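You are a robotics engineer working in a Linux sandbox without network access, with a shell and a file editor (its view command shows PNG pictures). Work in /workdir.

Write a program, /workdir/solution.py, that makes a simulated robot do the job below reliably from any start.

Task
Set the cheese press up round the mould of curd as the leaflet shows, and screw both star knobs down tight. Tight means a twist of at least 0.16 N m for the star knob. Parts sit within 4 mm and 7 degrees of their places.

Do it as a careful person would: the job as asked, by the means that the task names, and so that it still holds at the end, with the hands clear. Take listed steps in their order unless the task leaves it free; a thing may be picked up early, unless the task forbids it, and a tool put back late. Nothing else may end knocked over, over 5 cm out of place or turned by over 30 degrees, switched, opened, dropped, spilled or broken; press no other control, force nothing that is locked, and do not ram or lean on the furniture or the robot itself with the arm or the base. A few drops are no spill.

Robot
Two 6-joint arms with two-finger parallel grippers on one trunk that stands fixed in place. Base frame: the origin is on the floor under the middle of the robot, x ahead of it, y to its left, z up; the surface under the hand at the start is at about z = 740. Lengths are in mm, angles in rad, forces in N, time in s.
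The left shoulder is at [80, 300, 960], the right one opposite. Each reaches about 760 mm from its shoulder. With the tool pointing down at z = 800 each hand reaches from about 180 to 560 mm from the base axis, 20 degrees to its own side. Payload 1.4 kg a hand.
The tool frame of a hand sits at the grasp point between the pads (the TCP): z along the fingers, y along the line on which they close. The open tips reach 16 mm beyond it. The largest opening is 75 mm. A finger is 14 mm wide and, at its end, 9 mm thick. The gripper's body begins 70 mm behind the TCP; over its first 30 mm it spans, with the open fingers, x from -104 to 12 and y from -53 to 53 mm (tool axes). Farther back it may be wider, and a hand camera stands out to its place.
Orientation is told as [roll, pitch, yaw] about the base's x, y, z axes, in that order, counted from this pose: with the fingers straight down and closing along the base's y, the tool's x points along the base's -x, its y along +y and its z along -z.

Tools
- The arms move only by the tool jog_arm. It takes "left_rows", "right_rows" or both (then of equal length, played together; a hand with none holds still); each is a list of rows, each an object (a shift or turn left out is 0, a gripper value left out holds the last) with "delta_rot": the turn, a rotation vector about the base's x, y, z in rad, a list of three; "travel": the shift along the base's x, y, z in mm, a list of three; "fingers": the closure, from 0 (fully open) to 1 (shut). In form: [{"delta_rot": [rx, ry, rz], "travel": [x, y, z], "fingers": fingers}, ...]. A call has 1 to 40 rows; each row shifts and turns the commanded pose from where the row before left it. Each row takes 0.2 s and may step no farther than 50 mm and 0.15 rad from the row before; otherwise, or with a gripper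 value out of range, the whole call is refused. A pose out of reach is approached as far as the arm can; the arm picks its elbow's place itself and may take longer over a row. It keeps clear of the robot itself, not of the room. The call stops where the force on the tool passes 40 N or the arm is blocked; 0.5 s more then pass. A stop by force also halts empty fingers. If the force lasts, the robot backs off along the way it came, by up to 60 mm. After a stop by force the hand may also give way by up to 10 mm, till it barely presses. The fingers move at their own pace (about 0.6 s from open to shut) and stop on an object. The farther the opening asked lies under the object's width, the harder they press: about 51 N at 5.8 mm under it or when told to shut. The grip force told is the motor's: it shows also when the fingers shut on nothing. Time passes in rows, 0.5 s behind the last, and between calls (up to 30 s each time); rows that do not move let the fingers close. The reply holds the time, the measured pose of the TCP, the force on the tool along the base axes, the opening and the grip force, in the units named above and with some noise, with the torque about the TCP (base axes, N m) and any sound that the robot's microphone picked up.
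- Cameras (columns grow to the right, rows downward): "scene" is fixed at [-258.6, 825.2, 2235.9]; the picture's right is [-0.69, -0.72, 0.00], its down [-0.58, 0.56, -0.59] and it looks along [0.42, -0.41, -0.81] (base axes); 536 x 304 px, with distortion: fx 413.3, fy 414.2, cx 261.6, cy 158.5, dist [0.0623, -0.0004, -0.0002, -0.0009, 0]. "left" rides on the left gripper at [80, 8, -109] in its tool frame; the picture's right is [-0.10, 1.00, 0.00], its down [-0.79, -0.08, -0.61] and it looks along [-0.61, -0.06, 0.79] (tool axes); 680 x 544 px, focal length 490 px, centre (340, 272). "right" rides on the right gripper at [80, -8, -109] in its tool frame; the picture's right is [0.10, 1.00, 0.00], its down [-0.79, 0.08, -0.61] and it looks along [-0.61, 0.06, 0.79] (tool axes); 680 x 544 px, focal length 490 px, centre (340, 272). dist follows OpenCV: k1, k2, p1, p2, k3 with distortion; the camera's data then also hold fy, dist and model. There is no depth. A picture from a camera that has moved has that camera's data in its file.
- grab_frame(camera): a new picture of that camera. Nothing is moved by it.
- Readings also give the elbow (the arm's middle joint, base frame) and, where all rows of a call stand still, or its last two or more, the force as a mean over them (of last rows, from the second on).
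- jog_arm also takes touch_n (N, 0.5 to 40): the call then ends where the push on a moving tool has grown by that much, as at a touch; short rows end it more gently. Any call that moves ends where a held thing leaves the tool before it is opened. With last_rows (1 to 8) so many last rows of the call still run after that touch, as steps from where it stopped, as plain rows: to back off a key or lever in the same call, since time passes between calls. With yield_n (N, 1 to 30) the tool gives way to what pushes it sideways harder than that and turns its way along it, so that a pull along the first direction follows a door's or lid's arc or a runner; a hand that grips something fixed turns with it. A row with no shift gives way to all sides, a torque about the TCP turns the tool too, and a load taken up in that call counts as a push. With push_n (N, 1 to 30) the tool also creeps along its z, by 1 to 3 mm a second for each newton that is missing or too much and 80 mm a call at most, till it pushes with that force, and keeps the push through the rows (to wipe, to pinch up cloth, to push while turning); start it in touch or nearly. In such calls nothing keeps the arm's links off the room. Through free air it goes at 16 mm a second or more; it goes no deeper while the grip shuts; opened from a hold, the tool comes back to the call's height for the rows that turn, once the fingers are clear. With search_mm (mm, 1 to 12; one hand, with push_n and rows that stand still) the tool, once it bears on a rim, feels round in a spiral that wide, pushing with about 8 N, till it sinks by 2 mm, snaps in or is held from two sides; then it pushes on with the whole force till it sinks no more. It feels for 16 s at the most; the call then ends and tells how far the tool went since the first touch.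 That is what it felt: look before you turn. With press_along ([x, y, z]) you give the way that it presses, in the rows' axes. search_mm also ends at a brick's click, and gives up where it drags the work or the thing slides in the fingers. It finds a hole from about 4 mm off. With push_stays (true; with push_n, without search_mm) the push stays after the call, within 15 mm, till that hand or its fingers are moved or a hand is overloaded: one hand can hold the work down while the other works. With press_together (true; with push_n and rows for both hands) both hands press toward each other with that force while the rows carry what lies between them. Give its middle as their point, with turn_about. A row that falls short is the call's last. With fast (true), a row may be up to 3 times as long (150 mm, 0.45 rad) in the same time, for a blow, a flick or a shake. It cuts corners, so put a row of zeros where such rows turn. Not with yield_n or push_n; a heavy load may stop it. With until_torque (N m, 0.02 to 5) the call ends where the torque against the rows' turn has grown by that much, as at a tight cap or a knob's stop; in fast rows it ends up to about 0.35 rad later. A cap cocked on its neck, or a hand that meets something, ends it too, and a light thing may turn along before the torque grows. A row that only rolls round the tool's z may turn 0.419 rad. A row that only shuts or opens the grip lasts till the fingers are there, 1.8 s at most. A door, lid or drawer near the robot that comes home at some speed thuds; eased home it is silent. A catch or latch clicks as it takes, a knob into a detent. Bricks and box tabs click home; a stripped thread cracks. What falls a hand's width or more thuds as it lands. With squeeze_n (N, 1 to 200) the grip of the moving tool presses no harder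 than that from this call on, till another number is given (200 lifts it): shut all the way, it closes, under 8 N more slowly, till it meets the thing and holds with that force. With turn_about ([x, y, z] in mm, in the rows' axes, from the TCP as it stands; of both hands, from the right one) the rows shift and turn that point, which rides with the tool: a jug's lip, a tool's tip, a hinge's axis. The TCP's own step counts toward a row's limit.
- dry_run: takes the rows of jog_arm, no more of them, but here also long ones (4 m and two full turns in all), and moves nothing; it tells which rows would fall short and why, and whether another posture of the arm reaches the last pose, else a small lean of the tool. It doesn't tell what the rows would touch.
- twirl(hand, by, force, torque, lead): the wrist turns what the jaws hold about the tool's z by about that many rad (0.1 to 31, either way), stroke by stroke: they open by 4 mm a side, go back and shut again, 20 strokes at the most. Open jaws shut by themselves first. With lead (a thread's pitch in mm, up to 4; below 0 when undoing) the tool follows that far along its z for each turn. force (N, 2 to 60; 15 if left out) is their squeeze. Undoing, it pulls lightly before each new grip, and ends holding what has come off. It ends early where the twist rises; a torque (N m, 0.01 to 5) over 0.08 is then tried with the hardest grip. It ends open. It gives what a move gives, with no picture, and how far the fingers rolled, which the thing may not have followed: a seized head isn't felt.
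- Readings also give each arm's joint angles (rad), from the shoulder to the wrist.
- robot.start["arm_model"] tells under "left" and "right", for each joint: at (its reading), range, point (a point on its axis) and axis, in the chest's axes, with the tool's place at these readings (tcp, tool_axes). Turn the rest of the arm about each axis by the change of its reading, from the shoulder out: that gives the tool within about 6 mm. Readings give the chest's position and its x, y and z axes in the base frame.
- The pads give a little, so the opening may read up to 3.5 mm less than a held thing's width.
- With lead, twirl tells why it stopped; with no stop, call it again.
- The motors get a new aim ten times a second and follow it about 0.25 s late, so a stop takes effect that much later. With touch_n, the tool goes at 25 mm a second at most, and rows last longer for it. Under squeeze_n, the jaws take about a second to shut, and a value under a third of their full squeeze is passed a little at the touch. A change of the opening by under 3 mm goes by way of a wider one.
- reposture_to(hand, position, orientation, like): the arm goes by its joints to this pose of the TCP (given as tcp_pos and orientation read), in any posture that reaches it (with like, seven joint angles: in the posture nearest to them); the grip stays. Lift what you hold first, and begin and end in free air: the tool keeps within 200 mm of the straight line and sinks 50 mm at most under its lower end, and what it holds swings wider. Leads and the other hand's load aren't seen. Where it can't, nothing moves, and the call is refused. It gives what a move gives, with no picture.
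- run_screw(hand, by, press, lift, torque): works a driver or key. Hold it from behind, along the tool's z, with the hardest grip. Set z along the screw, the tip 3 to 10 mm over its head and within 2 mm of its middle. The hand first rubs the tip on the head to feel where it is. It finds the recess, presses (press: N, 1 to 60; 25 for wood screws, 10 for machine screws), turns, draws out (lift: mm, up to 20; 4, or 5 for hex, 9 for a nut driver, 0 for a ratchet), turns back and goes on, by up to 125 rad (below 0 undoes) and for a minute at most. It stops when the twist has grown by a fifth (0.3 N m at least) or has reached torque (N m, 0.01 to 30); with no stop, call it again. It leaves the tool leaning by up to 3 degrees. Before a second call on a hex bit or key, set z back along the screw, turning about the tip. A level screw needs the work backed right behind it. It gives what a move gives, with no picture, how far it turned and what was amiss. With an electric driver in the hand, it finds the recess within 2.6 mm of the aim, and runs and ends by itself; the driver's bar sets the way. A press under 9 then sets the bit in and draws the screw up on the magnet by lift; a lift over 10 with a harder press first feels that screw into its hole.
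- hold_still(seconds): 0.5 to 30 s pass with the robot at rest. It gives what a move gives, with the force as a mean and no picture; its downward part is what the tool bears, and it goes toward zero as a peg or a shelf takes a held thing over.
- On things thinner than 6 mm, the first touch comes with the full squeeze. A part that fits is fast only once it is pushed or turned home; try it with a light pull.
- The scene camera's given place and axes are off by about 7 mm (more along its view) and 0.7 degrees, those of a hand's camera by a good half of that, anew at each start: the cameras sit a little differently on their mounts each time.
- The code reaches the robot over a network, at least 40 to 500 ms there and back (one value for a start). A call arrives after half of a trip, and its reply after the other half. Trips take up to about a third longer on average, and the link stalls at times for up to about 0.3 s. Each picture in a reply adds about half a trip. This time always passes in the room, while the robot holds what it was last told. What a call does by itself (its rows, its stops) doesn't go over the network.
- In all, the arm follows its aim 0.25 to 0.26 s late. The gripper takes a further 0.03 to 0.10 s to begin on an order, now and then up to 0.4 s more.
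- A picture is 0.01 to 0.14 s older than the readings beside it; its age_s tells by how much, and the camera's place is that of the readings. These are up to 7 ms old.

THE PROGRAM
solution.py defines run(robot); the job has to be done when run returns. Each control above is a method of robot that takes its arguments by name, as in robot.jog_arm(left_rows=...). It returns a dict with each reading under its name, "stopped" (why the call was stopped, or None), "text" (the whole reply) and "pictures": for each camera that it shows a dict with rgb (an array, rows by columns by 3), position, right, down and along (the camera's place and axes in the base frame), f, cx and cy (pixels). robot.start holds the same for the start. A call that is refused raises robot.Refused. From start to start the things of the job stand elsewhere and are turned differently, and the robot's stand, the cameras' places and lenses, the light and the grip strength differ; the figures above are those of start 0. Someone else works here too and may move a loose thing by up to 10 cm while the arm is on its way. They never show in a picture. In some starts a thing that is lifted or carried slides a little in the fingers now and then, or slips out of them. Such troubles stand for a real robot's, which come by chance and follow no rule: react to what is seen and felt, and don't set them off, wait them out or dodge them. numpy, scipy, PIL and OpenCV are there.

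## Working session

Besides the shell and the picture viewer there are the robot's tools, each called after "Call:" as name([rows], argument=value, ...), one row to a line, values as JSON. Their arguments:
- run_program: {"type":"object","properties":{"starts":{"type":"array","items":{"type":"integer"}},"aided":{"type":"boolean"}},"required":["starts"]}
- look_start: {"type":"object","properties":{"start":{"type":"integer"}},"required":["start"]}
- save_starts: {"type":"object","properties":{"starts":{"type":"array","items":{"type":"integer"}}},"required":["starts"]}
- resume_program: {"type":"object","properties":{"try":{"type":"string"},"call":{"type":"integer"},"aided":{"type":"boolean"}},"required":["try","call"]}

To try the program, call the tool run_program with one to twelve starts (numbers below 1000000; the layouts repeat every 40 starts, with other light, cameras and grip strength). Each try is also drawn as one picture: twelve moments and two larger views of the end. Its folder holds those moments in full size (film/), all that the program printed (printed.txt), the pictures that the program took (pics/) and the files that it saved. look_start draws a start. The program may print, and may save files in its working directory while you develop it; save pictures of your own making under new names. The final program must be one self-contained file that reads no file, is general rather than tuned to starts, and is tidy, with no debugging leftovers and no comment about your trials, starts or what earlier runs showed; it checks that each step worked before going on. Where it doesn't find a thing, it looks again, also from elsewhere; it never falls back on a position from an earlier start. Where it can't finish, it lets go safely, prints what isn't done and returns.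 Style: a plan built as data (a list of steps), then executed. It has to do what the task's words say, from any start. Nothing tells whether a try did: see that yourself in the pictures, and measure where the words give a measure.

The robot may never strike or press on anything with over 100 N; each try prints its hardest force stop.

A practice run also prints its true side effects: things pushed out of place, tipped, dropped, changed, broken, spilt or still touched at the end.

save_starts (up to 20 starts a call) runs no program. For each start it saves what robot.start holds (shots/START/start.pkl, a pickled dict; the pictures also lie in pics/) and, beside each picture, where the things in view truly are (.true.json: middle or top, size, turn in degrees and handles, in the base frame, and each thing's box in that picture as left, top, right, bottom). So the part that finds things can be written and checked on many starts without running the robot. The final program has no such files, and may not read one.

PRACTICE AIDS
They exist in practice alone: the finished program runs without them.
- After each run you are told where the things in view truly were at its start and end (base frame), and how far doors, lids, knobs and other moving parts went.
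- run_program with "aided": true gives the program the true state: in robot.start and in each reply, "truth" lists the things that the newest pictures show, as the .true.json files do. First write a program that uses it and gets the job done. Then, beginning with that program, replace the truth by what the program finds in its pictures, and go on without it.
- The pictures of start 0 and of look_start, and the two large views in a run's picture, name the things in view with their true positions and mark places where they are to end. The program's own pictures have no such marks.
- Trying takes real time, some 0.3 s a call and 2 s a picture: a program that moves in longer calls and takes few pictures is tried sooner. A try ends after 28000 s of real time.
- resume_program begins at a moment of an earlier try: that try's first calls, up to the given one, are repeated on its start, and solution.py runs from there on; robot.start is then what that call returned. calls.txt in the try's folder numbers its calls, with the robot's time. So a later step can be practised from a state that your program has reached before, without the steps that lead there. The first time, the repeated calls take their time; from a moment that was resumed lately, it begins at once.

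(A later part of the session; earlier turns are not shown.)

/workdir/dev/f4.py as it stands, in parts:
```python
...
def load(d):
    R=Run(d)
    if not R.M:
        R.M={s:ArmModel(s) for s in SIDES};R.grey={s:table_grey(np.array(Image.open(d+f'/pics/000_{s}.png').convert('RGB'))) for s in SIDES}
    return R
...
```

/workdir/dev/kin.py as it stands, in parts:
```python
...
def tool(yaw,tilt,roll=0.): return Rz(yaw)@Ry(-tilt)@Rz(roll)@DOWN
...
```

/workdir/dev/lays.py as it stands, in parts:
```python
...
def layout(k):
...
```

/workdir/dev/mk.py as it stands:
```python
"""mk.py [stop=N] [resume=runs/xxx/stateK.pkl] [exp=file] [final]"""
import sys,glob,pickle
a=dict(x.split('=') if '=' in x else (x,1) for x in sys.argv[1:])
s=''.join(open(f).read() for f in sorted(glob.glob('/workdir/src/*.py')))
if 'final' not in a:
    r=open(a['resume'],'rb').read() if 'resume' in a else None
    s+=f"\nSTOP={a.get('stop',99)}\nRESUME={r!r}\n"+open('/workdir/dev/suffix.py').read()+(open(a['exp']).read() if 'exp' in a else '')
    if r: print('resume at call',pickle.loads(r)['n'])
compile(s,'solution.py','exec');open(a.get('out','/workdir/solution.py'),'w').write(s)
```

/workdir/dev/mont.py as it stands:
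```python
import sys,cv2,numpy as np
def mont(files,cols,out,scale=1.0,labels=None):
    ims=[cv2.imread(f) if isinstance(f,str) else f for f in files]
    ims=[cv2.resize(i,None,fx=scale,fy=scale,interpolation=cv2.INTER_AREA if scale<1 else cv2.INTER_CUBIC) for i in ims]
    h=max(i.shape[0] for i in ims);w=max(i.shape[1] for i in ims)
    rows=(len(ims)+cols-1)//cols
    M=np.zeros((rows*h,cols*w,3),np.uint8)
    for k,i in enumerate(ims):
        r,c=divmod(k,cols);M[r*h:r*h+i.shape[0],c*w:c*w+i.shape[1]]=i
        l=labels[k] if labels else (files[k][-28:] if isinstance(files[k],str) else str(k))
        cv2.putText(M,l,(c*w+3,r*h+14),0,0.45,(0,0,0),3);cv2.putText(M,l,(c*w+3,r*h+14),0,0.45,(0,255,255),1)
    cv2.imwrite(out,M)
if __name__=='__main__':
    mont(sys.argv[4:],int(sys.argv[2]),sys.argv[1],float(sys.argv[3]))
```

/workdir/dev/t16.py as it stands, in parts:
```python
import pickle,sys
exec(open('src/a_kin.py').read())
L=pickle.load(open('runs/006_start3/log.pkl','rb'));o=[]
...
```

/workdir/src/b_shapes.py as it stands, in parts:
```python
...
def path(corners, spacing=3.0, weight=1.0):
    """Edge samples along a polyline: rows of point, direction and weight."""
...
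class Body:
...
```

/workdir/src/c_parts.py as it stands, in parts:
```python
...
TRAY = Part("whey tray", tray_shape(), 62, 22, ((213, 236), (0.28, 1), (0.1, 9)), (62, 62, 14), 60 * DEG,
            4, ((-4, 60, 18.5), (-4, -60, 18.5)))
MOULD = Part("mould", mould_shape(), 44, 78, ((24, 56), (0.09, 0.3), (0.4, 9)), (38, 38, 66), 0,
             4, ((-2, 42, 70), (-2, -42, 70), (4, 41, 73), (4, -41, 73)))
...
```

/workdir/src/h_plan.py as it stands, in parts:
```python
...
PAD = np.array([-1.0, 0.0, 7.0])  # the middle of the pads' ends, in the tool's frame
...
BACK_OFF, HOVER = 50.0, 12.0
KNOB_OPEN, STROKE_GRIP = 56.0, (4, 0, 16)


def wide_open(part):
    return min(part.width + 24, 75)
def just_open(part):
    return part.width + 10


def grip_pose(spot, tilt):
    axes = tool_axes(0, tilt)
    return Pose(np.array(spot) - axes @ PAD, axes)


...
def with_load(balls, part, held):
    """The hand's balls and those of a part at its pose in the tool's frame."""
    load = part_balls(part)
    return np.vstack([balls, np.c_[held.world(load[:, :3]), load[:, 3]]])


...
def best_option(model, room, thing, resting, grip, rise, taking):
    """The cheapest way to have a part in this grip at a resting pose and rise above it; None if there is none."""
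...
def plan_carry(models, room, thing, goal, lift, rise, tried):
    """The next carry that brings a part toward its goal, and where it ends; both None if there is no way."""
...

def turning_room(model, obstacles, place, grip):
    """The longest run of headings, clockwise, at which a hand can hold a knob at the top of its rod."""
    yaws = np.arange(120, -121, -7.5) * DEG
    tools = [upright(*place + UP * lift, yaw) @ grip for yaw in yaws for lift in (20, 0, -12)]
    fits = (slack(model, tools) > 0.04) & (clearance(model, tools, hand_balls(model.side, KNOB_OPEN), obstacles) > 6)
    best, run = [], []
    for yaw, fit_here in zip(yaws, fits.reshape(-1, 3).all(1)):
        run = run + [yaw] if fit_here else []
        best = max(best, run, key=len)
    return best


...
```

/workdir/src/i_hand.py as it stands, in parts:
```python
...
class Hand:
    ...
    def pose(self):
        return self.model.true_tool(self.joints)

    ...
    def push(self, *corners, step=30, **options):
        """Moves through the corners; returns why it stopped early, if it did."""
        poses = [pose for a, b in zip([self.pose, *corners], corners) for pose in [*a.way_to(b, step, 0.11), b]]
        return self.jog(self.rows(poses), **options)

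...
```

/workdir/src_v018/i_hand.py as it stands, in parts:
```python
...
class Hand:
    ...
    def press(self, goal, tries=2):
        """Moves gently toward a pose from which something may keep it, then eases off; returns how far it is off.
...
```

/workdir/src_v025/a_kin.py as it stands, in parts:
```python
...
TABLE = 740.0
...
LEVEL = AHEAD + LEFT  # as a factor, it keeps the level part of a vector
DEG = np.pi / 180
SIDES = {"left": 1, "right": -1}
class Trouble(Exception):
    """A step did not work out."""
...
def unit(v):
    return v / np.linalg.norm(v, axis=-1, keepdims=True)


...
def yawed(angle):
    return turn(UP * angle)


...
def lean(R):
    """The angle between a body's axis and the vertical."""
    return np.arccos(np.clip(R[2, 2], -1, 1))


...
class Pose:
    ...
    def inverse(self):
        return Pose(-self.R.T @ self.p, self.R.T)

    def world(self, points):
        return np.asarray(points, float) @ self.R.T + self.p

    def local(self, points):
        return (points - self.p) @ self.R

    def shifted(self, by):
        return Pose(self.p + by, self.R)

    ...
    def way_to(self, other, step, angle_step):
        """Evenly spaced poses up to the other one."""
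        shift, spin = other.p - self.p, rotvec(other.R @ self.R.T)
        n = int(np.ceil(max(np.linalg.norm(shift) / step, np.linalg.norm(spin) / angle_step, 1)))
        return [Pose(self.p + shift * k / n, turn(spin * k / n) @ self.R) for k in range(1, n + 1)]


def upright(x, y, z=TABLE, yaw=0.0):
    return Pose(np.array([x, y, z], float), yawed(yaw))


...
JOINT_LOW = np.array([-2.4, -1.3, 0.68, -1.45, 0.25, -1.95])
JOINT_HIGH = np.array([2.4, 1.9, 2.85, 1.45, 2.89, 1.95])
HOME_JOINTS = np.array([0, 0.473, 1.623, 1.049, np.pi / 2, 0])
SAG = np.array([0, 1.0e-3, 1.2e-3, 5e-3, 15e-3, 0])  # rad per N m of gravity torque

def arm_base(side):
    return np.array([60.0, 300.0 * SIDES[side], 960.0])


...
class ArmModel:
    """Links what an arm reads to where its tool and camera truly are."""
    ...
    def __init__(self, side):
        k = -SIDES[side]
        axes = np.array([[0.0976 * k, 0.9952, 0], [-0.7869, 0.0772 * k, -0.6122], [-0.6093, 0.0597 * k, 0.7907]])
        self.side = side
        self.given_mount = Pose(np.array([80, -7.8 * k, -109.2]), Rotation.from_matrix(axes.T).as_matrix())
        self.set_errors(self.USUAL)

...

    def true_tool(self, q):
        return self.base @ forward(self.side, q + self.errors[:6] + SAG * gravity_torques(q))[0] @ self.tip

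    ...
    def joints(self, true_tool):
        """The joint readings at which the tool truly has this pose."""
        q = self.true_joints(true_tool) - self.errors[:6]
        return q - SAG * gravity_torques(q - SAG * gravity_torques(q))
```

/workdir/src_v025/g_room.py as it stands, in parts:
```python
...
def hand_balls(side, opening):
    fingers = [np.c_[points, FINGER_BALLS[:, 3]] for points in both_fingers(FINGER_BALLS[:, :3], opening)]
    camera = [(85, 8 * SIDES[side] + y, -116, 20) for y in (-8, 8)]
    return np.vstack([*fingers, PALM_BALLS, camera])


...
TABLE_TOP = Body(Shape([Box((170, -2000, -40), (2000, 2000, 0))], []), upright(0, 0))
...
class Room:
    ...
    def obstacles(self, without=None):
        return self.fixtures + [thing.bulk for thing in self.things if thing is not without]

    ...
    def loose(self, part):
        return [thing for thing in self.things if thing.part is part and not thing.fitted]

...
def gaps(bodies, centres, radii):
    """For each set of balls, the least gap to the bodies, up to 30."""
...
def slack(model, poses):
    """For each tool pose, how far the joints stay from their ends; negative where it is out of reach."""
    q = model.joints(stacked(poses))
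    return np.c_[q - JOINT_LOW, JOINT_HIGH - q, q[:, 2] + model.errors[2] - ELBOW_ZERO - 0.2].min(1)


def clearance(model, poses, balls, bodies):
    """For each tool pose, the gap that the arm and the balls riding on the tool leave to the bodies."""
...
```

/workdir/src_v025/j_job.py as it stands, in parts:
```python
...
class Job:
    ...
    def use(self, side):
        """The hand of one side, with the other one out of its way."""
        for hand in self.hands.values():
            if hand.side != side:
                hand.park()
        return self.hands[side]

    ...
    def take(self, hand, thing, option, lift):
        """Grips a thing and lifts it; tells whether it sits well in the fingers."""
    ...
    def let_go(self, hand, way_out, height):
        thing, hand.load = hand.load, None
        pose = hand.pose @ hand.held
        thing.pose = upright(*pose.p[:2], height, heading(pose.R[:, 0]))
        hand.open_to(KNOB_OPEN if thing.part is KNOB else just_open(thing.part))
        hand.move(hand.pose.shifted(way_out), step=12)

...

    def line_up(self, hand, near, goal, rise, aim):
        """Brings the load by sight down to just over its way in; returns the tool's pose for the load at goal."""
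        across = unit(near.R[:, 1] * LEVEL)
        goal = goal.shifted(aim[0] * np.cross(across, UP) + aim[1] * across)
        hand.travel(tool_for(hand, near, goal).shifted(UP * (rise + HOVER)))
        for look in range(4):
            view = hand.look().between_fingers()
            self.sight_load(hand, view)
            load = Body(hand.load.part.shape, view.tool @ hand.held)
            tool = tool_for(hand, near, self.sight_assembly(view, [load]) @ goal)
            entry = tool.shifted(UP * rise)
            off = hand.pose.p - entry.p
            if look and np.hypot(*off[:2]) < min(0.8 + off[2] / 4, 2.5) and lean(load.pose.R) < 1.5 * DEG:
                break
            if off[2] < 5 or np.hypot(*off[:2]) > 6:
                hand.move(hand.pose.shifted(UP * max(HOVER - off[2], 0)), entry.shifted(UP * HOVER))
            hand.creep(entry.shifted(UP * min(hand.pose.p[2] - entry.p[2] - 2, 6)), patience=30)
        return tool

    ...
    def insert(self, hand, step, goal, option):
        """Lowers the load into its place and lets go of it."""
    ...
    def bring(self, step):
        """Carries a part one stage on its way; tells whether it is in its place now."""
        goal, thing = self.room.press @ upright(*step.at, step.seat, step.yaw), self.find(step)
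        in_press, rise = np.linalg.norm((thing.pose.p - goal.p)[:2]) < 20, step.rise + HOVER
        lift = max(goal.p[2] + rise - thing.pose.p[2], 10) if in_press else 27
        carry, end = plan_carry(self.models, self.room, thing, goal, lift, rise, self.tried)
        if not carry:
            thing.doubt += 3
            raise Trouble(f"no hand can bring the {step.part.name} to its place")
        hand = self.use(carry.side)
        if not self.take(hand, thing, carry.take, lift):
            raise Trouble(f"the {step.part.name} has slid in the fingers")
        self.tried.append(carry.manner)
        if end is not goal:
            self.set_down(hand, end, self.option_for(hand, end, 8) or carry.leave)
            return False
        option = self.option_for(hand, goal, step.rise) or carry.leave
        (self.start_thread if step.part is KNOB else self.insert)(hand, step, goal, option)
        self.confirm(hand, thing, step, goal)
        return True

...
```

```bash
cd /workdir && wc -l dev/c2_*.txt; grep -h FAIL dev/c2_*.txt; cat dev/lays.py; cat dev/fin.py; grep -h -A14 "plan mould" runs/026_start163/lines.txt | cut -c1-200 | tail -40
```

```text
  149 dev/c2_1.txt
  149 dev/c2_2.txt
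  298 total
18 3 pusher block [787. 334.] [233. 389.] FAIL 0
21 1 mould [743.  17.] [189. 122.] FAIL 0
23 4 bar [209. 113.] [-195.   68.] FAIL 0
31 1 mould [779. 203.] [225. 208.] FAIL 5
18 1 mould [783.  80.] [229. 135.] FAIL 0
32 4 bar [404. -21.] [-100.   34.] FAIL 1
18 3 pusher block [774. 181.] [220. 236.] FAIL 0
25 4 bar [353.  15.] [-101.  -30.] FAIL 0
import json
KIND=dict(tray=TRAY,mould=MOULD,follower=FOLLOWER,block=BLOCK,bar=BAR,spring=SPRING,collar=COLLAR,knob=KNOB)
def layout(k):
    T={}
    for f in glob.glob(f'/workdir/shots/{k}/**/*.true.json',recursive=True):
        d=json.load(open(f));d=d if isinstance(d,list) else d.get('things',d)
        for t in d: T[(t['name'],tuple(t['centre']))]=t
    N={t['name']:t for t in T.values()}
    for n,o in (('cream spout',(-127,-565)),('linen tray',(-166,657)),('separator leaflet',(143,-675))):
        if n in N: c=np.array(N[n]['centre'][:2])-o
    room=Room();room.press=upright(*c);lf=N.get('press leaflet',dict(centre=c+[190,-150],yaw=-90))
    room.fixtures=[STAND,Body(PRESS,room.press),Body(NEIGHBOURS,room.press),Body(LEAFLET,upright(*lf['centre'][:2],yaw=(lf['yaw']+90)*DEG)@upright(-96.5,0,0)@LEAFLET_LEAN)]
    room.things=[Thing(KIND[t['name'].split()[-1]],upright(*t['centre'][:2],yaw=t['yaw']*DEG)) for t in T.values() if t['name'].split()[-1] in KIND and t['name'] not in('linen tray','tap block')]
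    return room
import sys,glob,pickle,time
sys.path.insert(0,'/workdir/dev')
from mont import mont
for _f in sorted(glob.glob('/workdir/src/*.py')): exec(compile(open(_f).read(),_f,'exec'))
np.set_printoptions(linewidth=200,suppress=True,precision=2)
def reading(r,sd): return Pose(np.array(r[sd+'_tcp_pos']),Rotation.from_euler('xyz',r[sd+'_orientation']).as_matrix()@FINGERS_DOWN)
def mkview(e,M,grey):
    sd=e[1];v=View(e[3],M[sd],joints_for(sd,reading(e[5],sd)),e[5][sd+'_gripper_width'],grey[sd]);v.rgb=e[3]['rgb'];v.tag=e[2];return v
def draw(v,bodies,z=1,crop=False,gamma=.7,others=(),pad=25):
    img=(255*(v.rgb[:,:,::-1]/255.)**gamma*(0.7+0.3*v.free[...,None])).astype(np.uint8)
    U=[v.outline(b,[o for o in bodies if o is not b]+list(others))[1] for b in bodies];o=np.zeros(2)
    if crop and len(U[0]):
        lo,hi=U[0].min(0),U[0].max(0);r=int((hi-lo).max()/2+pad);o=((lo+hi)/2-r).round();z=crop/(2*r)
        img=cv2.warpAffine(img,np.array([[1,0,-o[0]],[0,1,-o[1]]]),(2*r,2*r))
    img=cv2.resize(img,None,fx=z,fy=z,interpolation=cv2.INTER_CUBIC)
    for k,uu in enumerate(U):
        for u in uu: cv2.circle(img,tuple((((u-o+.5)*z-.5)*16).round().astype(int).tolist()),14,[(0,0,255),(0,255,0),(255,0,255)][min(k,2)],-1,cv2.LINE_AA,4)
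    return img[::-1,::-1].copy()
def calrun(path,verbose=False):
    L=pickle.load(open(path,'rb'));P=[e for e in L if e[0]=='pic'];M={s:ArmModel(s) for s in SIDES};S=[];press=None
    grey={s:table_grey([e for e in P if e[1]==s][0][3]['rgb']) for s in SIDES}
    for sd in SIDES:
        for e in [e for e in P if e[1]==sd and e[2]=='finger'][:1]:
            S.append(sight_fingers(mkview(e,M,grey)));calibrate(list(M.values()),S,press or upright(0,0))
        for e in [e for e in P if e[1]==sd and e[2]=='cal']:
            v=mkview(e,M,grey);r=find_board(v);s=sight_press(v,r) if r else None
            if s: S.append(s);press,ms=calibrate(list(M.values()),S,press or r)
            if verbose: print(sd,r and r.p,s is not None,press and press.p)
    if verbose:
        print(ms,heading(press.R[:,0])/DEG)
        for m in M.values(): print(m.errors*np.r_[[1/DEG]*6,1,1,1,[1/DEG]*3,1,1,1])
    return L,P,M,grey,press,S
[70] plan mould [634.  253.6 740.9] y-0.0 l0.0 left tilt 35 at (-2, 42, 70) cost 0.6 yaw -0>51 direct 4s
[71]   mv l 1 [598. 296. 857.] err [1.9 2.  0.1] [0.3 0.3 0.2] F [-1.3, 0.3, 1.3] w 75.1  
[72]   open l 28 -> 28.2 0.0 
[73]  match mould [636.5 257.9 741. ] y0.0 l0.0 shift [2.4 4.2 0.2] sc 0.16 fill -0.28 n234 REJECTED
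[73] TROUBLE the mould is not where it was
[74]   mv l 1 [557. 251. 903.] err [-0.1 -1.2 -3.8] [-0.   0.2  0.2] F [-0.4, 0.5, -1.5] w 28.2  
[75]   open l 75 -> 74.9 0.1 
[76]  scan 2s +moul(663,345)~4 -mould
[77]   mv l 1 [587. 331. 903.] err [ 1.2 -0.7  6.6] [ 0.1 -1.1 -0.2] F [-2.6, -0.1, -0.5] w 74.9  
[78]  scan 1s moul(663,345)~3
[78] plan mould [663.4 345.2 739.7] y-0.0 l0.0 left tilt 35 at (-2, 42, 70) cost 0.6 yaw 10>51 direct 3s
[79]   mv l 1 [621. 380. 856.] err [ 0.9 -0.8  0.3] [-0.3  0.5 -0.1] F [-2.4, 0.2, 0.4] w 74.9  
[80]   open l 28 -> 28.3 0.1 
[81]  match mould [663.3 345.7 739.4] y-0.0 l0.1 shift [-0.1  0.5 -0.3] sc 0.75 fill 0.56 n231
[82]   mv l 2 [649. 386. 815.] err [-0.2 -1.   2.4] [-0.2 -0.1  0.1] F [-2.8, -0.9, 0.6] w 28.3  
[83]  match mould [663.5 345.1 739.1] y-0.0 l0.2 shift [ 0.2 -0.6 -0.3] sc 0.74 fill 0.55 n214
[84]   mv l 1 [650. 385. 814.] err [-0.4  0.1  0.2] [-0.   0.1  0. ] F [-2.2, 0.2, -0.3] w 28.3  
[85]   open l 0 -> 5.1 53.4 
[86]   mv l 1 [650. 385. 842.] err [-13.   -0.4 -21.8] [-0.2  3.9 -0. ] F [-2.2, -0.9, -3.3] w 5.1  
[87]   mv l 1 [650. 385. 842.] err [-3.3  2.3 -8.5] [0.2 1.5 0.1] F [-11.3, -1.9, -4.2] w 5.0  
[88]   mv l 1 [650. 385. 842.] err [ 0.5 -0.4 -1.1] [0.1 0.1 0. ] F [-4.6, -0.6, -4.1] w 5.0  
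[89]  load shift [ 2.6  1.5 -1.4] turn [-0.2 -0.2  0.5] sc 0.75 fill 0.41 n201 
[90]   mv l 3 [420. 120. 872.] err [ 4.9 -0.3 20. ] [ 3.5 -0.8 -0.7] F [0.7, 0.1, -3.1] w 5.1  
[91]   mv l 1 [420. 120. 872.] err [ 0.3  1.2 -1.9] [ 1.1 -0.1  0.3] F [2.6, -1.6, -3.7] w 5.1  
[92]  load shift [ 0.3  0.3 -0.1] turn [-0.1  0.   0.1] sc 0.74 fill 0.32 n201 
```

```bash
cd /workdir && grep -H "is not where it was" runs/02[2-6]*/lines.txt | cut -c1-120; grep -h "plan mould" runs/02[2-6]*/lines.txt | awk '{print $4,$5,$6,$7,$8,$9,$10,$11,$12,$13,$14,$15,$16,$17,$18,$19,$20,$21}' | sort | tail -40
```

```text
runs/022_start101/lines.txt:[105] TROUBLE the mould is not where it was
runs/022_start108/lines.txt:[253] TROUBLE the collar is not where it was
runs/022_start115/lines.txt:[172] TROUBLE the bar is not where it was
runs/022_start119/lines.txt:[195] TROUBLE the spring is not where it was
runs/024_start127/lines.txt:[319] TROUBLE the collar is not where it was
runs/024_start133/lines.txt:[98] TROUBLE the follower is not where it was
runs/024_start136/lines.txt:[74] TROUBLE the mould is not where it was
runs/024_start143/lines.txt:[77] TROUBLE the mould is not where it was
runs/024_start153/lines.txt:[357] TROUBLE the star knob is not where it was
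runs/025_start138/lines.txt:[198] TROUBLE the mould is not where it was
runs/025_start150/lines.txt:[49] TROUBLE the whey tray is not where it was
runs/025_start152/lines.txt:[74] TROUBLE the mould is not where it was
runs/026_start160/lines.txt:[81] TROUBLE the mould is not where it was
runs/026_start163/lines.txt:[73] TROUBLE the mould is not where it was
runs/026_start166/lines.txt:[162] TROUBLE the bar is not where it was
runs/026_start189/lines.txt:[311] TROUBLE the star knob is not where it was
runs/026_start192/lines.txt:[84] TROUBLE the mould is not where it was
[628.8 234.7 739.5] y0.0 l0.1 left tilt 35 at (-2, -42, 70) cost 0.6 yaw -10>-49 direct 3s
[634. 253.6 740.9] y-0.0 l0.0 left tilt 35 at (-2, 42, 70) cost 0.6 yaw -0>51 direct 4s
[638. 269.4 740.6] y-0.0 l0.1 left tilt 35 at (-2, 42, 70) cost 0.6 yaw 0>50 direct 2s
[639.4 268.2 742.2] y-0.0 l0.0 left tilt 35 at (-2, 42, 70) cost 0.6 yaw -0>50 direct 2s
[641. 147.7 741.6] y0.0 l0.1 left tilt 42 at (-2, -42, 70) cost 0.7 yaw -20>-40 direct 2s
[641.8 147.3 741. ] y0.0 l0.1 left tilt 42 at (-2, -42, 70) cost 0.7 yaw -20>-41 direct
[647.4 103. 742.6] y-0.0 l0.1 left tilt 47 at (-2, -42, 70) cost 0.7 yaw -20>-48 direct 1s
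[647.8 101.4 743.5] y0.0 l0.1 left tilt 47 at (-2, -42, 70) cost 0.7 yaw -20>-39 direct 3s
[652.5 244.3 739.7] y-0.0 l0.0 left tilt 35 at (-2, -42, 70) cost 0.7 yaw -10>-50 direct 2s
[653.9 152.6 741.9] y0.0 l0.1 left tilt 42 at (-2, -42, 70) cost 0.7 yaw -20>-40 direct 1s
[660.6 195.5 740.6] y0.0 l0.1 left tilt 42 at (-2, -42, 70) cost 0.7 yaw -10>-40 direct 1s
[663.4 345.2 739.7] y-0.0 l0.0 left tilt 35 at (-2, 42, 70) cost 0.6 yaw 10>51 direct 3s
[669.3 152.8 740.2] y0.0 l0.1 left tilt 42 at (-2, 42, 70) cost 0.7 yaw -10>39 direct 1s
[682.2 183.8 742. ] y-0.0 l0.0 left tilt 42 at (-2, -42, 70) cost 0.7 yaw -10>-40 direct
[687.4 133.1 741.7] y0.0 l0.1 left tilt 47 at (-2, -42, 70) cost 0.7 yaw -20>-40 direct 4s
[692.9 212.1 741.4] y0.0 l0.1 left tilt 47 at (-2, -42, 70) cost 0.8 yaw -10>-40 direct 2s
[700. 159.2 742.4] y-0.0 l0.1 left tilt 47 at (-2, -42, 70) cost 1.1 yaw -30>-40 direct 2s
[701.1 72.1 741.8] y0.0 l0.1 left tilt 60 at (4, 41, 73) cost 1.7 yaw -20>10 direct 2s
[703.6 74. 742.5] y-0.0 l0.1 left tilt 60 at (4, 41, 73) cost 1.7 yaw -20>10 direct 5s
[705.9 189.9 741.3] y0.0 l0.0 left tilt 47 at (-2, -42, 70) cost 1.1 yaw -30>-41 direct 2s
[718.2 281.1 742.1] y-0.0 l0.1 left tilt 47 at (-2, 42, 70) cost 1.2 yaw 10>30 direct 3s
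[729.4 161.2 737. ] y-0.0 l0.1 left tilt 60 at (4, 41, 73) cost 1.6 yaw -10>10 direct
[731.4 218.1 741.9] y-0.0 l0.0 left tilt 60 at (4, -41, 73) cost 1.7 yaw -10>-40 direct 6s
[738.6 127.3 743. ] y0.0 l0.1 left tilt 60 at (4, 41, 73) cost 1.7 yaw -10>10 direct
[738.7 126.4 742.7] y0.3 l0.0 left tilt 60 at (4, 41, 73) cost 1.7 yaw -10>10 direct 5s
[739.9 126.9 743.1] y0.0 l0.1 left tilt 60 at (4, 41, 73) cost 1.7 yaw -10>11 direct 2s
[786.7 61.1 742.8] y-0.0 l0.1 None None 0s          
[786.8 59. 742.7] y0.0 l0.0 None None 0s          
[786.8 61.3 743.3] y-0.0 l0.1 None None 0s          
[787.1 62.6 743.2] y-0.0 l0.1 None None 0s          
[787.3 62.3 743.1] y-0.0 l0.1 None None 0s          
[787.6 60.2 744. ] y0.0 l0.1 None None 0s         
[787.9 259.8 741.4] y-0.0 l0.1 None None 7s          
[788.1 260.9 742.9] y-0.0 l0.1 None None 5s          
[788.2 259. 742.7] y-0.0 l0.2 None None 6s          
[788.4 258.9 742.8] y-0.0 l0.2 None None 6s          
[788.4 58.5 741.1] y0.0 l0.0 None None 0s          
[788.5 261.2 742.4] y-0.0 l0.1 None None 5s          
[788.6 260.8 742.6] y-0.0 l0.1 None None 5s          
[788.8 257.6 744.2] y-0.0 l0.2 None None 6s          
```

```bash
cd /workdir && python -c "
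import pickle,glob
s=pickle.load(open(glob.glob('shots/0/start.pkl')[0],'rb'))
for j in s['arm_model']['left']['joints'] if 'joints' in s['arm_model']['left'] else s['arm_model']['left']: print(j)
"; cat dev/x_reach.py; cat dev/lay2.py | head -30; python - <<'E'
import sys;sys.path.insert(0,'dev')
from fin import *
exec(open('dev/lays.py').read())
for k in range(40):
    r=layout(k);print(k,r.press.p[:2].round(),'leaf',(r.fixtures[3].pose.p-r.press.p)[:2].round(),*[f"{t.part.name.split()[-1][:5]}{t.pose.p[:2].round().astype(int)}" for t in r.things if t.pose.p[0]>640])
E
```

```text
at
range
point
axis
slides
tcp
tool_axes

def experiment(job):
    h=job.use('left'); h.park()
    for sh,wr in ((1.0,0.35),(1.15,0.1),(0.9,0.9)):
      for el in (0.8,0.7,0.62,0.55,0.5,0.45,0.4,0.3):
        q=np.array([-0.0,sh+(0.8-el)/2,el,wr+(0.8-el)/2,np.pi/2,0.]); P=forward('left',q)[0]
        r=job.robot.dry_run(left_rows=[{'travel':(P.p-h.reading.p).tolist(),'delta_rot':rotvec(P.R@h.reading.R.T).tolist()}])
        say(sh,wr,el,P.p,lean(-P.R)/DEG,r['text'][:260].replace('\n',' | '))
import json,glob,collections,pickle,numpy as np
for s in range(40):
    seen={}
    for c in ('scene','left','right'):
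        for t in json.load(open(f'shots/{s}/pics/000_{c}.true.json'))['things']:
            seen[(t['name'],tuple(t['centre']))]=t
    o=[]
    for n in ['press leaflet','whey tray','curd mould','press follower','pusher block','pressure bar','press spring','brass collar','star knob']:
        o.append(n.split()[-1][:4]+' '+' '.join('%d,%d'%tuple(t['centre'][:2])+(f"/{t['yaw']:.0f}" if n=='pressure bar' else '') for t in seen.values() if t['name']==n))
    print(s,' | '.join(o))
0 [554.  95.] leaf [  94. -150.] mould[718 278] follo[665 431]
1 [554.  -5.] leaf [  83. -116.] mould[693 212]
2 [454.  95.] leaf [  94. -150.] block[650 395]
3 [454.  95.] leaf [  94. -150.]
4 [454. -55.] leaf [  94. -150.]
5 [454.  -5.] leaf [  94. -146.]
6 [404.  45.] leaf [  87. -150.]
7 [ 504. -105.] leaf [  94. -150.]
8 [504.  -5.] leaf [  95. -171.] mould[661 197] follo[716 365]
9 [ 504. -105.] leaf [  96. -172.]
10 [454. -55.] leaf [  98. -162.] mould[648 103]
11 [ 454. -105.] leaf [  94. -150.]
12 [554.  45.] leaf [  94. -150.] mould[693 243]
13 [554.  45.] leaf [  90. -159.] mould[654 245]
14 [454. -55.] leaf [  94. -150.]
15 [ 504. -105.] leaf [  94. -150.] follo[710  99]
16 [504.  -5.] leaf [  98. -174.] mould[686 131]
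17 [454.  45.] leaf [  92. -187.]
18 [554. -55.] leaf [  93. -128.] mould[736 124] block[766 245]
19 [454.  45.] leaf [  86. -130.]
20 [504.  45.] leaf [  80. -143.]
21 [ 554. -105.] leaf [  94. -150.] mould[701  71]
22 [504.  -5.] leaf [  86. -158.]
23 [404.  45.] leaf [  95. -172.]
24 [454. -55.] leaf [  85. -146.]
25 [454.  45.] leaf [  86. -145.]
26 [504.  45.] leaf [  99. -183.] follo[690 374]
27 [504.  45.] leaf [ 98. -99.] block[657 354]
28 [454.  -5.] leaf [  94. -150.]
29 [504.  45.] leaf [  88. -124.]
30 [504.  -5.] leaf [  92. -134.] mould[668 153]
31 [554.  -5.] leaf [  80. -148.] mould[731 163] follo[701 325]
32 [504. -55.] leaf [ 90. -90.] mould[642 148] follo[653 276]
33 [404.  45.] leaf [  94. -150.]
34 [ 504. -105.] leaf [  94. -150.] follo[648 249]
35 [454.  -5.] leaf [  96. -143.]
36 [454.  45.] leaf [  89. -123.]
37 [ 504. -105.] leaf [  93. -156.] mould[672  65]
38 [554.  -5.] leaf [  84. -126.] mould[683 185]
39 [504.  -5.] leaf [  85. -125.] mould[655 156]
```

```bash
cd /workdir && python -c "
import pickle,glob
s=pickle.load(open(glob.glob('shots/0/start.pkl')[0],'rb'))
print(s['arm_model']['left']['range'])
"; grep -l "0.9 0.9" runs/*/lines.txt runs/*/printed.txt 2>/dev/null | head -3; for f in $(grep -l "^\[.*\] 1.15 0.1" runs/*/lines.txt); do cut -c1-330 $f | grep "1.15 0.1\|1.0 0.35"; done; grep -h "mould" runs/022_start101/lines.txt | head -12 | cut -c1-200; grep -h "moul" runs/025_start138/lines.txt | head -22 | cut -c1-200
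```

```text
[[-2.58309, 3.01942], [-1.53589, 2.05949], [0.0, 0.0], [0.03491, 3.05433], [-1.53589, 1.53589], [0.03491, 3.10669], [-2.05949, 2.05949]]
runs/013_start17/lines.txt
runs/014_start47/lines.txt
runs/014_start54/lines.txt
[45] 1.0 0.35 0.8 [731.4 300.  937. ] 56.814074046873 every row is in reach
[46] 1.0 0.35 0.7 [737.8 300.  938.4] 56.81407404687302 every row is in reach
[47] 1.0 0.35 0.62 [742.  300.  939.1] 56.81407404687301 every row is in reach
[48] 1.0 0.35 0.55 [745.1 300.  939.7] 56.814074046873 every row is in reach
[49] 1.0 0.35 0.5 [747.  300.  939.9] 56.81407404687301 every row is in reach
[50] 1.0 0.35 0.45 [748.5 300.  940.1] 56.814074046873 every row is in reach
[51] 1.0 0.35 0.4 [749.7 300.  940.1] 56.814074046872996 every row is in reach
[52] 1.0 0.35 0.3 [751.3 300.  940. ] 56.814074046873 every row is in reach
[53] 1.15 0.1 0.8 [763.7 300.  883. ] 62.54365199818123 every row is in reach
[54] 1.15 0.1 0.7 [770.2 300.  883.4] 62.54365199818123 every row is in reach
[55] 1.15 0.1 0.62 [774.6 300.  883.5] 62.54365199818125 every row is in reach
[56] 1.15 0.1 0.55 [777.7 300.  883.6] 62.54365199818123 every row is in reach
[57] 1.15 0.1 0.5 [779.6 300.  883.5] 62.54365199818125 every row is in reach
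[58] 1.15 0.1 0.45 [781.1 300.  883.5] 62.54365199818125 every row is in reach
[59] 1.15 0.1 0.4 [782.3 300.  883.3] 62.54365199818123 every row is in reach
[60] 1.15 0.1 0.3 [783.8 300.  882.9] 62.54365199818125 every row is in reach
[102] plan mould [701.1  72.1 741.8] y0.0 l0.1 left tilt 60 at (4, 41, 73) cost 1.7 yaw -20>10 direct 2s
[105]  match mould [706.6  86.3 744.6] y-0.0 l0.1 shift [ 5.5 14.2  2.8] sc 0.36 fill -0.13 n190 REJECTED
[105] TROUBLE the mould is not where it was
[108]  scan 1s  -mould
[116] plan mould [788.4  58.5 741.1] y0.0 l0.0 None None 0s
[116] TROUBLE no hand can bring the mould to its place
[119] plan mould [786.8  59.  742.7] y0.0 l0.0 None None 0s
[119] TROUBLE no hand can bring the mould to its place
[121] plan mould [787.6  60.2 744. ] y0.0 l0.1 None None 0s
[121] TROUBLE no hand can bring the mould to its place
[123] plan mould [786.7  61.1 742.8] y-0.0 l0.1 None None 0s
[123] TROUBLE no hand can bring the mould to its place
[24]  scan 11s spri(429,-181)~4 +moul(736,124)~7 +knob(588,-216)~5 +coll(448,-257)~4
[37]  scan 2s moul(736,126)~3 +bloc(765,247)~4
[75]  scan 1s moul(739,127)~3 bloc(767,248)~4
[75] plan mould [738.6 127.3 743. ] y0.0 l0.1 left tilt 60 at (4, 41, 73) cost 1.7 yaw -10>10 direct 4s
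[79]  match mould [737.9 127.  741.4] y-0.0 l0.1 shift [-0.7 -0.3 -1.6] sc 0.85 fill -0.16 n195
[81]  match mould [739.  128.5 740.9] y-0.0 l0.1 shift [ 1.   1.5 -0.5] sc 0.73 fill -0.15 n61
[95]  scan 1s moul(739,126)~3 bloc(767,245)~3
[95] plan mould [738.7 126.4 742.7] y0.3 l0.0 left tilt 60 at (4, 41, 73) cost 1.7 yaw -10>10 direct 5s
[99]  match mould [738.8 130.3 741.3] y0.3 l0.1 shift [ 0.1  3.9 -1.4] sc 0.82 fill -0.17 n192
[101]  match mould [739.3 129.9 741.2] y0.3 l0.1 shift [ 0.4 -0.4 -0.2] sc 0.74 fill -0.18 n65
[125]  scan 1s moul(574,164)~2
[125] plan mould [574.  164.  742.2] y0.1 l0.1 left tilt 35 at (-2, -42, 70) cost 0.7 yaw -20>-50 direct 3s
[128]  match mould [574.4 164.2 741.5] y0.1 l0.1 shift [ 0.4  0.2 -0.7] sc 0.81 fill 0.29 n226
[130]  match mould [574.9 163.8 741. ] y0.1 l0.1 shift [ 0.5 -0.4 -0.5] sc 0.85 fill 0.21 n209
[164]  scan 1s moul(576,162)~2
[164] plan mould [576.4 162.4 742. ] y0.1 l0.1 right tilt 60 at (4, 41, 73) cost 1.3 yaw 50>30 direct 3s
[168]  match mould [574.4 161.9 743.5] y0.1 l0.1 shift [-2.1 -0.5  1.5] sc 0.82 fill 0.50 n186
[170]  match mould [575.4 162.1 743.4] y0.1 l0.1 shift [ 1.   0.2 -0.1] sc 0.70 fill 0.47 n82
[194]  scan 1s moul(494,167)~2
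[194] plan mould [494.4 166.5 741.4] y0.1 l0.1 right tilt 47 at (-2, 42, 70) cost 0.3 yaw 50>30 direct 0s
[198]  match mould [495.3 178.1 743.9] y0.1 l0.1 shift [ 0.9 11.5  2.5] sc 0.20 fill 0.34 n202 REJECTED
[198] TROUBLE the mould is not where it was
```

```bash
cd /workdir && python - <<'E'
import pickle,glob,numpy as np
rows=[]
for f in sorted(glob.glob('runs/*/log.pkl')):
    try: L=pickle.load(open(f,'rb'))
    except Exception: continue
    for i,e in enumerate(L):
        try: r=e[2]
        except Exception: continue
        if not isinstance(r,dict): continue
        for sd in ('left','right'):
            j=r.get(sd+'_joint angles')
            if j is not None and j[3]<0.66: rows.append((j[3],f[5:17],i,sd,j,'OUT' if 'out of reach' in r.get('text','') else '',r.get('stopped')))
rows.sort(key=lambda r:r[0])
for r in rows[:25]: print(r)
print(len(rows))
E
grep -h " OUT" runs/0[12]*/lines.txt | wc -l;  grep -H " OUT" runs/0[12]*/lines.txt | tail -12 | cut -c1-200; grep -n "JOINT_LOW" src_v0*/a_kin.py | grep "np.array"
```

```text
(0.478, '013_start17/', 169, 'left', [1.173, 1.302, 0.0, 0.478, 1.299, 1.974, 1.632], 'OUT', None)
(0.478, '013_start17/', 170, 'left', [1.175, 1.304, 0.0, 0.478, 1.299, 1.974, 1.632], 'OUT', None)
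(0.557, '025_start146', 428, 'right', [0.756, 0.96, 0.0, 0.557, 0.855, 1.571, 0.003], '', None)
(0.565, '025_start146', 423, 'right', [0.768, 0.951, 0.0, 0.565, 0.84, 1.59, 0.003], '', None)
(0.574, '026_start161', 224, 'right', [0.646, 0.925, 0.0, 0.574, 0.827, 1.515, 0.052], '', None)
(0.588, '025_start146', 427, 'right', [0.757, 0.96, 0.0, 0.588, 0.841, 1.573, 0.003], '', None)
(0.595, '025_start146', 429, 'right', [0.757, 0.953, 0.0, 0.595, 0.834, 1.576, 0.002], '', None)
(0.614, '025_start146', 430, 'right', [0.757, 0.948, 0.0, 0.614, 0.82, 1.574, 0.003], '', None)
(0.614, '026_start161', 226, 'right', [0.648, 0.911, 0.0, 0.614, 0.789, 1.518, 0.061], '', None)
(0.648, '025_start146', 432, 'right', [0.757, 0.939, 0.0, 0.648, 0.792, 1.574, 0.003], '', None)
(0.649, '022_start100', 239, 'left', [0.665, 0.84, 0.0, 0.649, 1.021, 1.562, -0.08], '', None)
(0.651, '018_start43/', 243, 'right', [0.909, 0.901, 0.0, 0.651, 0.726, 1.607, -0.009], '', None)
(0.651, '022_start100', 231, 'left', [0.663, 0.836, 0.0, 0.651, 1.021, 1.557, -0.082], '', None)
(0.651, '022_start100', 238, 'left', [0.663, 0.834, 0.0, 0.651, 1.018, 1.56, -0.082], '', None)
(0.658, '025_start146', 425, 'right', [0.766, 0.932, 0.0, 0.658, 0.81, 1.581, 0.005], '', "stopped in row 1 (right hand): the force on the tool changed by as much as was asked; the commanded pose now lies on the row's line, as far along as the tool got")
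15
2
runs/013_start17/lines.txt:[169]   mv l 2 [ 308. -186.  768.] err [-3.9  6.  22.1] [-0.9  0.4 -0.5] F [3.0, -7.3, -1.0] w 45.9  OUT
runs/013_start17/lines.txt:[170]   mv l 1 [ 308. -186.  768.] err [-4.4  6.  21.6] [-0.8  0.4 -0.5] F [-0.1, 0.0, 0.5] w 45.9  OUT
src_v014/a_kin.py:117:JOINT_LOW = np.array([-2.4, -1.3, 0.68, -1.45, 0.25, -1.95])
src_v018/a_kin.py:123:JOINT_LOW = np.array([-2.4, -1.3, 0.68, -1.45, 0.25, -1.95])
src_v022/a_kin.py:123:JOINT_LOW = np.array([-2.4, -1.3, 0.68, -1.45, 0.25, -1.95])
src_v025/a_kin.py:123:JOINT_LOW = np.array([-2.4, -1.3, 0.68, -1.45, 0.25, -1.95])
```

```bash
cd /workdir && cp -r src src_v026 && python - <<'E'
from dev.ed import sub, between
sub('src/a_kin.py',
("""JOINT_HIGH = np.array([2.4, 1.9, 2.85, 1.45, 2.89, 1.95])
""","""JOINT_HIGH = np.array([2.4, 1.9, 2.85, 1.45, 2.89, 1.95])
STRETCHED_LOW = JOINT_LOW - [0, 0, 0.17, 0, 0, 0]  # with the elbow as straight as the arm will make it
"""),
("""        self.side = side
        self.given_mount""","""        self.side, self.low = side, JOINT_LOW
        self.given_mount"""),
("""    def true_tool(self, q):
""","""    def stretched(self):
        model = copy(self)
        model.low = STRETCHED_LOW
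        return model

    def true_tool(self, q):
"""))
sub('src/g_room.py',("q - JOINT_LOW,","q - model.low,"))
sub('src/h_plan.py',
("""KNOB_OPEN, STROKE_GRIP = 56.0, (4, 0, 16)
""","""KNOB_OPEN, STROKE_GRIP = 56.0, (4, 0, 16)
# Ever shallower pinches at the mould's rim, which reach ever farther: the pads' x and z, and the tilt in degrees
RIM_PINCHES = [(4, 75, 68), (4, 76, 72), (2, 78, 76), (-4, 80, 76)]
"""),
("""def turning_room(model""",'''def plan_pull(models, room, thing):
    """The side, the pinch and the shift by which a mould that stands beyond a firm grip can be slid closer."""
    for (x, z, tilt), side, y in product(RIM_PINCHES, SIDES, (41, -41)):
        model, grip = models[side].stretched(), grip_pose((x, y, z), tilt * DEG)
        option = best_option(model, room, thing, thing.pose, grip, 0, True)
        balls = with_load(hand_balls(side, just_open(MOULD)), MOULD, grip.inverse())
        inward = unit((arm_base(side) - thing.pose.p) * LEVEL)
        for far, swing in product((80, 50, 30), (0, 25, -25, 50, -50)) if option else []:
            shift = yawed(swing * DEG) @ inward * far
            poses = option.tool.way_to(option.tool.shifted(shift), 10, 1)
            if clearance(model, poses, balls, room.obstacles(thing)).min() > 5:
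                return side, option, shift
    return None


def turning_room(model'''))
sub('src/j_job.py',
("""        if not carry:
            thing.doubt += 3
            raise Trouble(f"no hand can bring the {step.part.name} to its place")
""","""        if not carry:
            self.pull_closer(thing)
            return False
"""),
("""    def line_up(self, hand""",'''    def pull_closer(self, thing):
        """Slides a thing that no hand can carry toward the robot, if it has a rim to be drawn by."""
        plan = thing.part is MOULD and plan_pull(self.models, self.room, thing)
        if not plan:
            thing.doubt += 3
            raise Trouble(f"no hand can bring the {thing.part.name} to its place")
        side, option, shift = plan
        hand = self.use(side)
        self.take(hand, thing, option, 0)
        hand.push(hand.pose.shifted(shift), step=8)
        self.let_go(hand, option.way_out, TABLE)

    def line_up(self, hand'''))
E
cat > dev/f6.py <<'E'
from fin import *
exec(open('dev/lays.py').read())
M={s:ArmModel(s) for s in SIDES}
for x,z,t in RIM_PINCHES:
    g=upright(500,0)@grip_pose((x,41,z),t*DEG);b=hand_balls('left',28)
    print(x,z,t,'table',gaps([TABLE_TOP],g.world(b[:,:3])[None],b[:,3]),'rim',gaps([Body(MOULD.shape,upright(500,0))],g.world(b[:,:3])[None],b[:,3]))
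for k,at in ((0,(788,258)),(21,(788,60)),(21,(743,17)),(21,(775,20)),(31,(779,203)),(18,(783,80)),(1,(788,200)),(12,(788,243)),(38,(780,185)),(37,(740,20)),(16,(740,90))):
    room=layout(k);t=room.loose(TRAY)[0];t.pose=room.press@upright(0,0,22);t.fitted=True
    th=room.loose(MOULD)[0];th.pose=upright(*at);goal=room.press@upright(0,0,27);t0=time.time()
    for _ in range(3):
        ca,end=plan_carry(M,room,th,goal,27,30,[])
        if ca: print('   carry',ca.manner,round(ca.cost,1));break
        p=plan_pull(M,room,th)
        print(k,at,p and (p[0],th.pose.local(p[1].tool.world(PAD)),round(lean(-p[1].tool.R)/DEG),round(p[1].cost,1),p[1].way_out,p[2],M[p[0]].joints(p[1].tool)),round(time.time()-t0))
        if not p: break
        th.pose=th.pose.shifted(p[2])
E
export OMP_NUM_THREADS=1; python dev/f6.py
```

```text
4 75 68 table [21.34] rim [4.51]
4 76 72 table [12.22] rim [2.81]
2 78 76 table [4.31] rim [1.92]
-4 80 76 table [6.31] rim [1.83]
0 (788, 258) ('left', array([-3.18, 41.07, 75.  ]), 68, np.float64(0.1), array([-45.65,  -8.05,  18.73]), array([-79.87,   4.61,   0.  ]), array([ 0.04,  1.32,  0.8 , -0.16,  1.77,  0.08])) 5
   carry ('left', (-2, 42, 70), np.float64(0.8203047484373349)) 0.7
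21 (788, 60) ('left', array([ 3.18, 41.07, 80.  ]), 76, np.float64(2.0), array([ 0.,  0., 50.]), array([-58.27,  54.81,   0.  ]), array([ 0.29,  1.51,  0.51, -0.21,  1.68,  0.03])) 0
   carry ('left', (4, 41, 73), np.float64(1.0471975511965976)) 1.8
21 (743, 17) ('left', array([22.23, 34.51, 78.  ]), 76, np.float64(1.9), array([ 0.,  0., 50.]), array([-54.04,  58.99,   0.  ]), array([ 0.29,  1.43,  0.67, -0.29,  1.34, -0.05])) 1
   carry ('left', (-2, -42, 70), np.float64(0.8203047484373349)) 1.6
21 (775, 20) None 0
31 (779, 203) ('left', array([ 4., 41., 75.]), 68, np.float64(0.0), array([-46.36,  -0.  ,  18.73]), array([-79.28,  10.7 ,   0.  ]), array([ 0.1 ,  1.3 ,  0.83, -0.19,  1.66,  0.04])) 5
   carry ('left', (-2, -42, 70), np.float64(0.8203047484373349)) 0.7
18 (783, 80) ('left', array([ 2., 41., 78.]), 76, np.float64(0.9), array([-48.51,  -0.  ,  12.1 ]), array([-76.54,  23.29,   0.  ]), array([ 0.31,  1.45,  0.64, -0.27,  1.87,  0.08])) 0
   carry ('left', (4, 41, 73), np.float64(1.0471975511965976)) 1.7
1 (788, 200) ('left', array([ 4., 41., 75.]), 68, np.float64(0.5), array([-46.36,  -0.  ,  18.73]), array([-67.23,  43.36,   0.  ]), array([ 0.1 ,  1.37,  0.69, -0.11,  1.66,  0.04])) 4
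   carry ('left', (-2, -42, 70), np.float64(0.8203047484373349)) 1.2
12 (788, 243) ('left', array([-3.18, 41.07, 75.  ]), 68, np.float64(0.1), array([-45.65,  -8.05,  18.73]), array([-79.76,   6.24,   0.  ]), array([ 0.07,  1.32,  0.79, -0.15,  1.8 ,  0.09])) 6
   carry ('left', (-2, -42, 70), np.float64(0.8203047484373349)) 0.7
38 (780, 185) ('left', array([ 4., 41., 75.]), 68, np.float64(0.1), array([-46.36,  -0.  ,  18.73]), array([-79.  ,  12.62,   0.  ]), array([ 0.13,  1.32,  0.79, -0.16,  1.69,  0.05])) 6
   carry ('left', (-2, -42, 70), np.float64(0.8203047484373349)) 0.7
37 (740, 20) ('left', array([11.06, 39.68, 75.  ]), 68, np.float64(0.4), array([-45.65,   8.05,  18.73]), array([-73.97,  30.46,   0.  ]), array([ 0.37,  1.36,  0.7 , -0.11,  1.75,  0.08])) 5
   carry ('left', (-2, -42, 70), np.float64(0.8203047484373349)) 0.8
   carry ('left', (4, 41, 73), np.float64(1.0471975511965976)) 3.0
```

```bash
cd /workdir && python dev/mk.py stop=2
```

```text
(no output)
```

Call:
run_program(starts=[160,101])

```text
start 160: the program ran to its end; ended at 208 s after 99 calls; force stops 0; side effects: none; picture: runs/027_start160/film.png
truly, at the start (base frame, mm): whey tray middle [490.0, 323.0, 751.0], turned 111.0 degrees; curd mould middle [718.0, 278.0, 779.0], turned -130.0 degrees; press follower middle [665.0, 431.0, 763.0], turned 3.0 degrees; pusher block middle [404.0, 453.0, 761.0], turned -157.0 degrees; pressure bar middle [434.0, 109.0, 749.0], turned -95.0 degrees; press spring middle [410.0, -29.0, 756.0], turned -148.0 degrees; brass collar middle [480.0, -186.0, 748.0], turned 23.0 degrees; press spring middle [419.0, -253.0, 756.0], turned -88.0 degrees; brass collar middle [500.0, -123.0, 748.0], turned -106.0 degrees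; star knob middle [476.0, -267.0, 754.0], turned 58.0 degrees; star knob middle [417.0, -150.0, 754.0], turned -136.0 degrees; cream spout middle [427.0, -470.0, 757.0], turned 100.0 degrees; skim milk spout middle [263.0, -525.0, 757.0], turned 82.0 degrees; separator leaflet middle [697.0, -580.0, 873.0], turned -90.0 degrees; press leaflet middle [750.0, -50.0, 873.0], turned -89.0 degrees
truly, at the end (base frame, mm): whey tray middle [553.0, 94.0, 773.0], turned 167.0 degrees; curd mould middle [553.0, 95.0, 806.0], turned -114.0 degrees; press follower middle [665.0, 431.0, 763.0], turned 3.0 degrees; pusher block middle [404.0, 453.0, 761.0], turned -157.0 degrees; pressure bar middle [434.0, 109.0, 749.0], turned -95.0 degrees; brass collar middle [480.0, -186.0, 748.0], turned 23.0 degrees; press spring middle [419.0, -253.0, 756.0], turned -88.0 degrees; brass collar middle [500.0, -123.0, 748.0], turned -106.0 degrees; star knob middle [476.0, -267.0, 754.0], turned 58.0 degrees; star knob middle [417.0, -150.0, 754.0], turned -136.0 degrees; cream spout middle [427.0, -470.0, 757.0], turned 100.0 degrees; press leaflet middle [750.0, -50.0, 873.0], turned -89.0 degrees; skim milk spout middle [263.0, -525.0, 757.0], turned 82.0 degrees; tap plug middle [493.0, -605.0, 799.0], turned 90.0 degrees; tap block middle [493.0, -605.0, 754.0], turned 90.0 degrees; separator drum middle [248.0, -730.0, 778.0], turned 90.0 degrees
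calls 99 cpu 72 troubles 0

start 101: the program ran to its end; ended at 211 s after 108 calls; force stops 0; side effects: none; picture: runs/027_start101/film.png
truly, at the start (base frame, mm): whey tray middle [449.0, 145.0, 751.0], turned 85.0 degrees; curd mould middle [701.0, 71.0, 779.0], turned 44.0 degrees; press follower middle [580.0, 276.0, 763.0], turned -83.0 degrees; pusher block middle [592.0, 102.0, 761.0], turned 178.0 degrees; pressure bar middle [416.0, -87.0, 749.0], turned -93.0 degrees; press spring middle [520.0, -353.0, 756.0], turned -51.0 degrees; brass collar middle [398.0, -441.0, 748.0], turned 54.0 degrees; press spring middle [552.0, -444.0, 756.0], turned -141.0 degrees; brass collar middle [433.0, -382.0, 748.0], turned -101.0 degrees; star knob middle [419.0, -253.0, 754.0], turned 137.0 degrees; star knob middle [580.0, -327.0, 754.0], turned 70.0 degrees; skim milk spout middle [263.0, -725.0, 757.0], turned 82.0 degrees; cream spout middle [427.0, -670.0, 757.0], turned 100.0 degrees; linen tray middle [388.0, 552.0, 758.0], turned -90.0 degrees; tap block middle [493.0, -805.0, 754.0], turned 90.0 degrees
truly, at the end (base frame, mm): whey tray middle [552.0, -105.0, 773.0], turned 95.0 degrees; curd mould middle [553.0, -106.0, 806.0], turned 74.0 degrees; press follower middle [580.0, 276.0, 763.0], turned -83.0 degrees; pusher block middle [592.0, 102.0, 761.0], turned 178.0 degrees; pressure bar middle [416.0, -87.0, 749.0], turned -93.0 degrees; press spring middle [520.0, -353.0, 756.0], turned -51.0 degrees; brass collar middle [398.0, -441.0, 748.0], turned 54.0 degrees; press spring middle [552.0, -444.0, 756.0], turned -141.0 degrees; brass collar middle [433.0, -382.0, 748.0], turned -101.0 degrees; star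 knob middle [419.0, -253.0, 754.0], turned 137.0 degrees; star knob middle [580.0, -327.0, 754.0], turned 70.0 degrees; press leaflet middle [743.0, -242.0, 873.0], turned -92.0 degrees; cream spout middle [427.0, -670.0, 757.0], turned 100.0 degrees
calls 108 cpu 70 troubles 0
```

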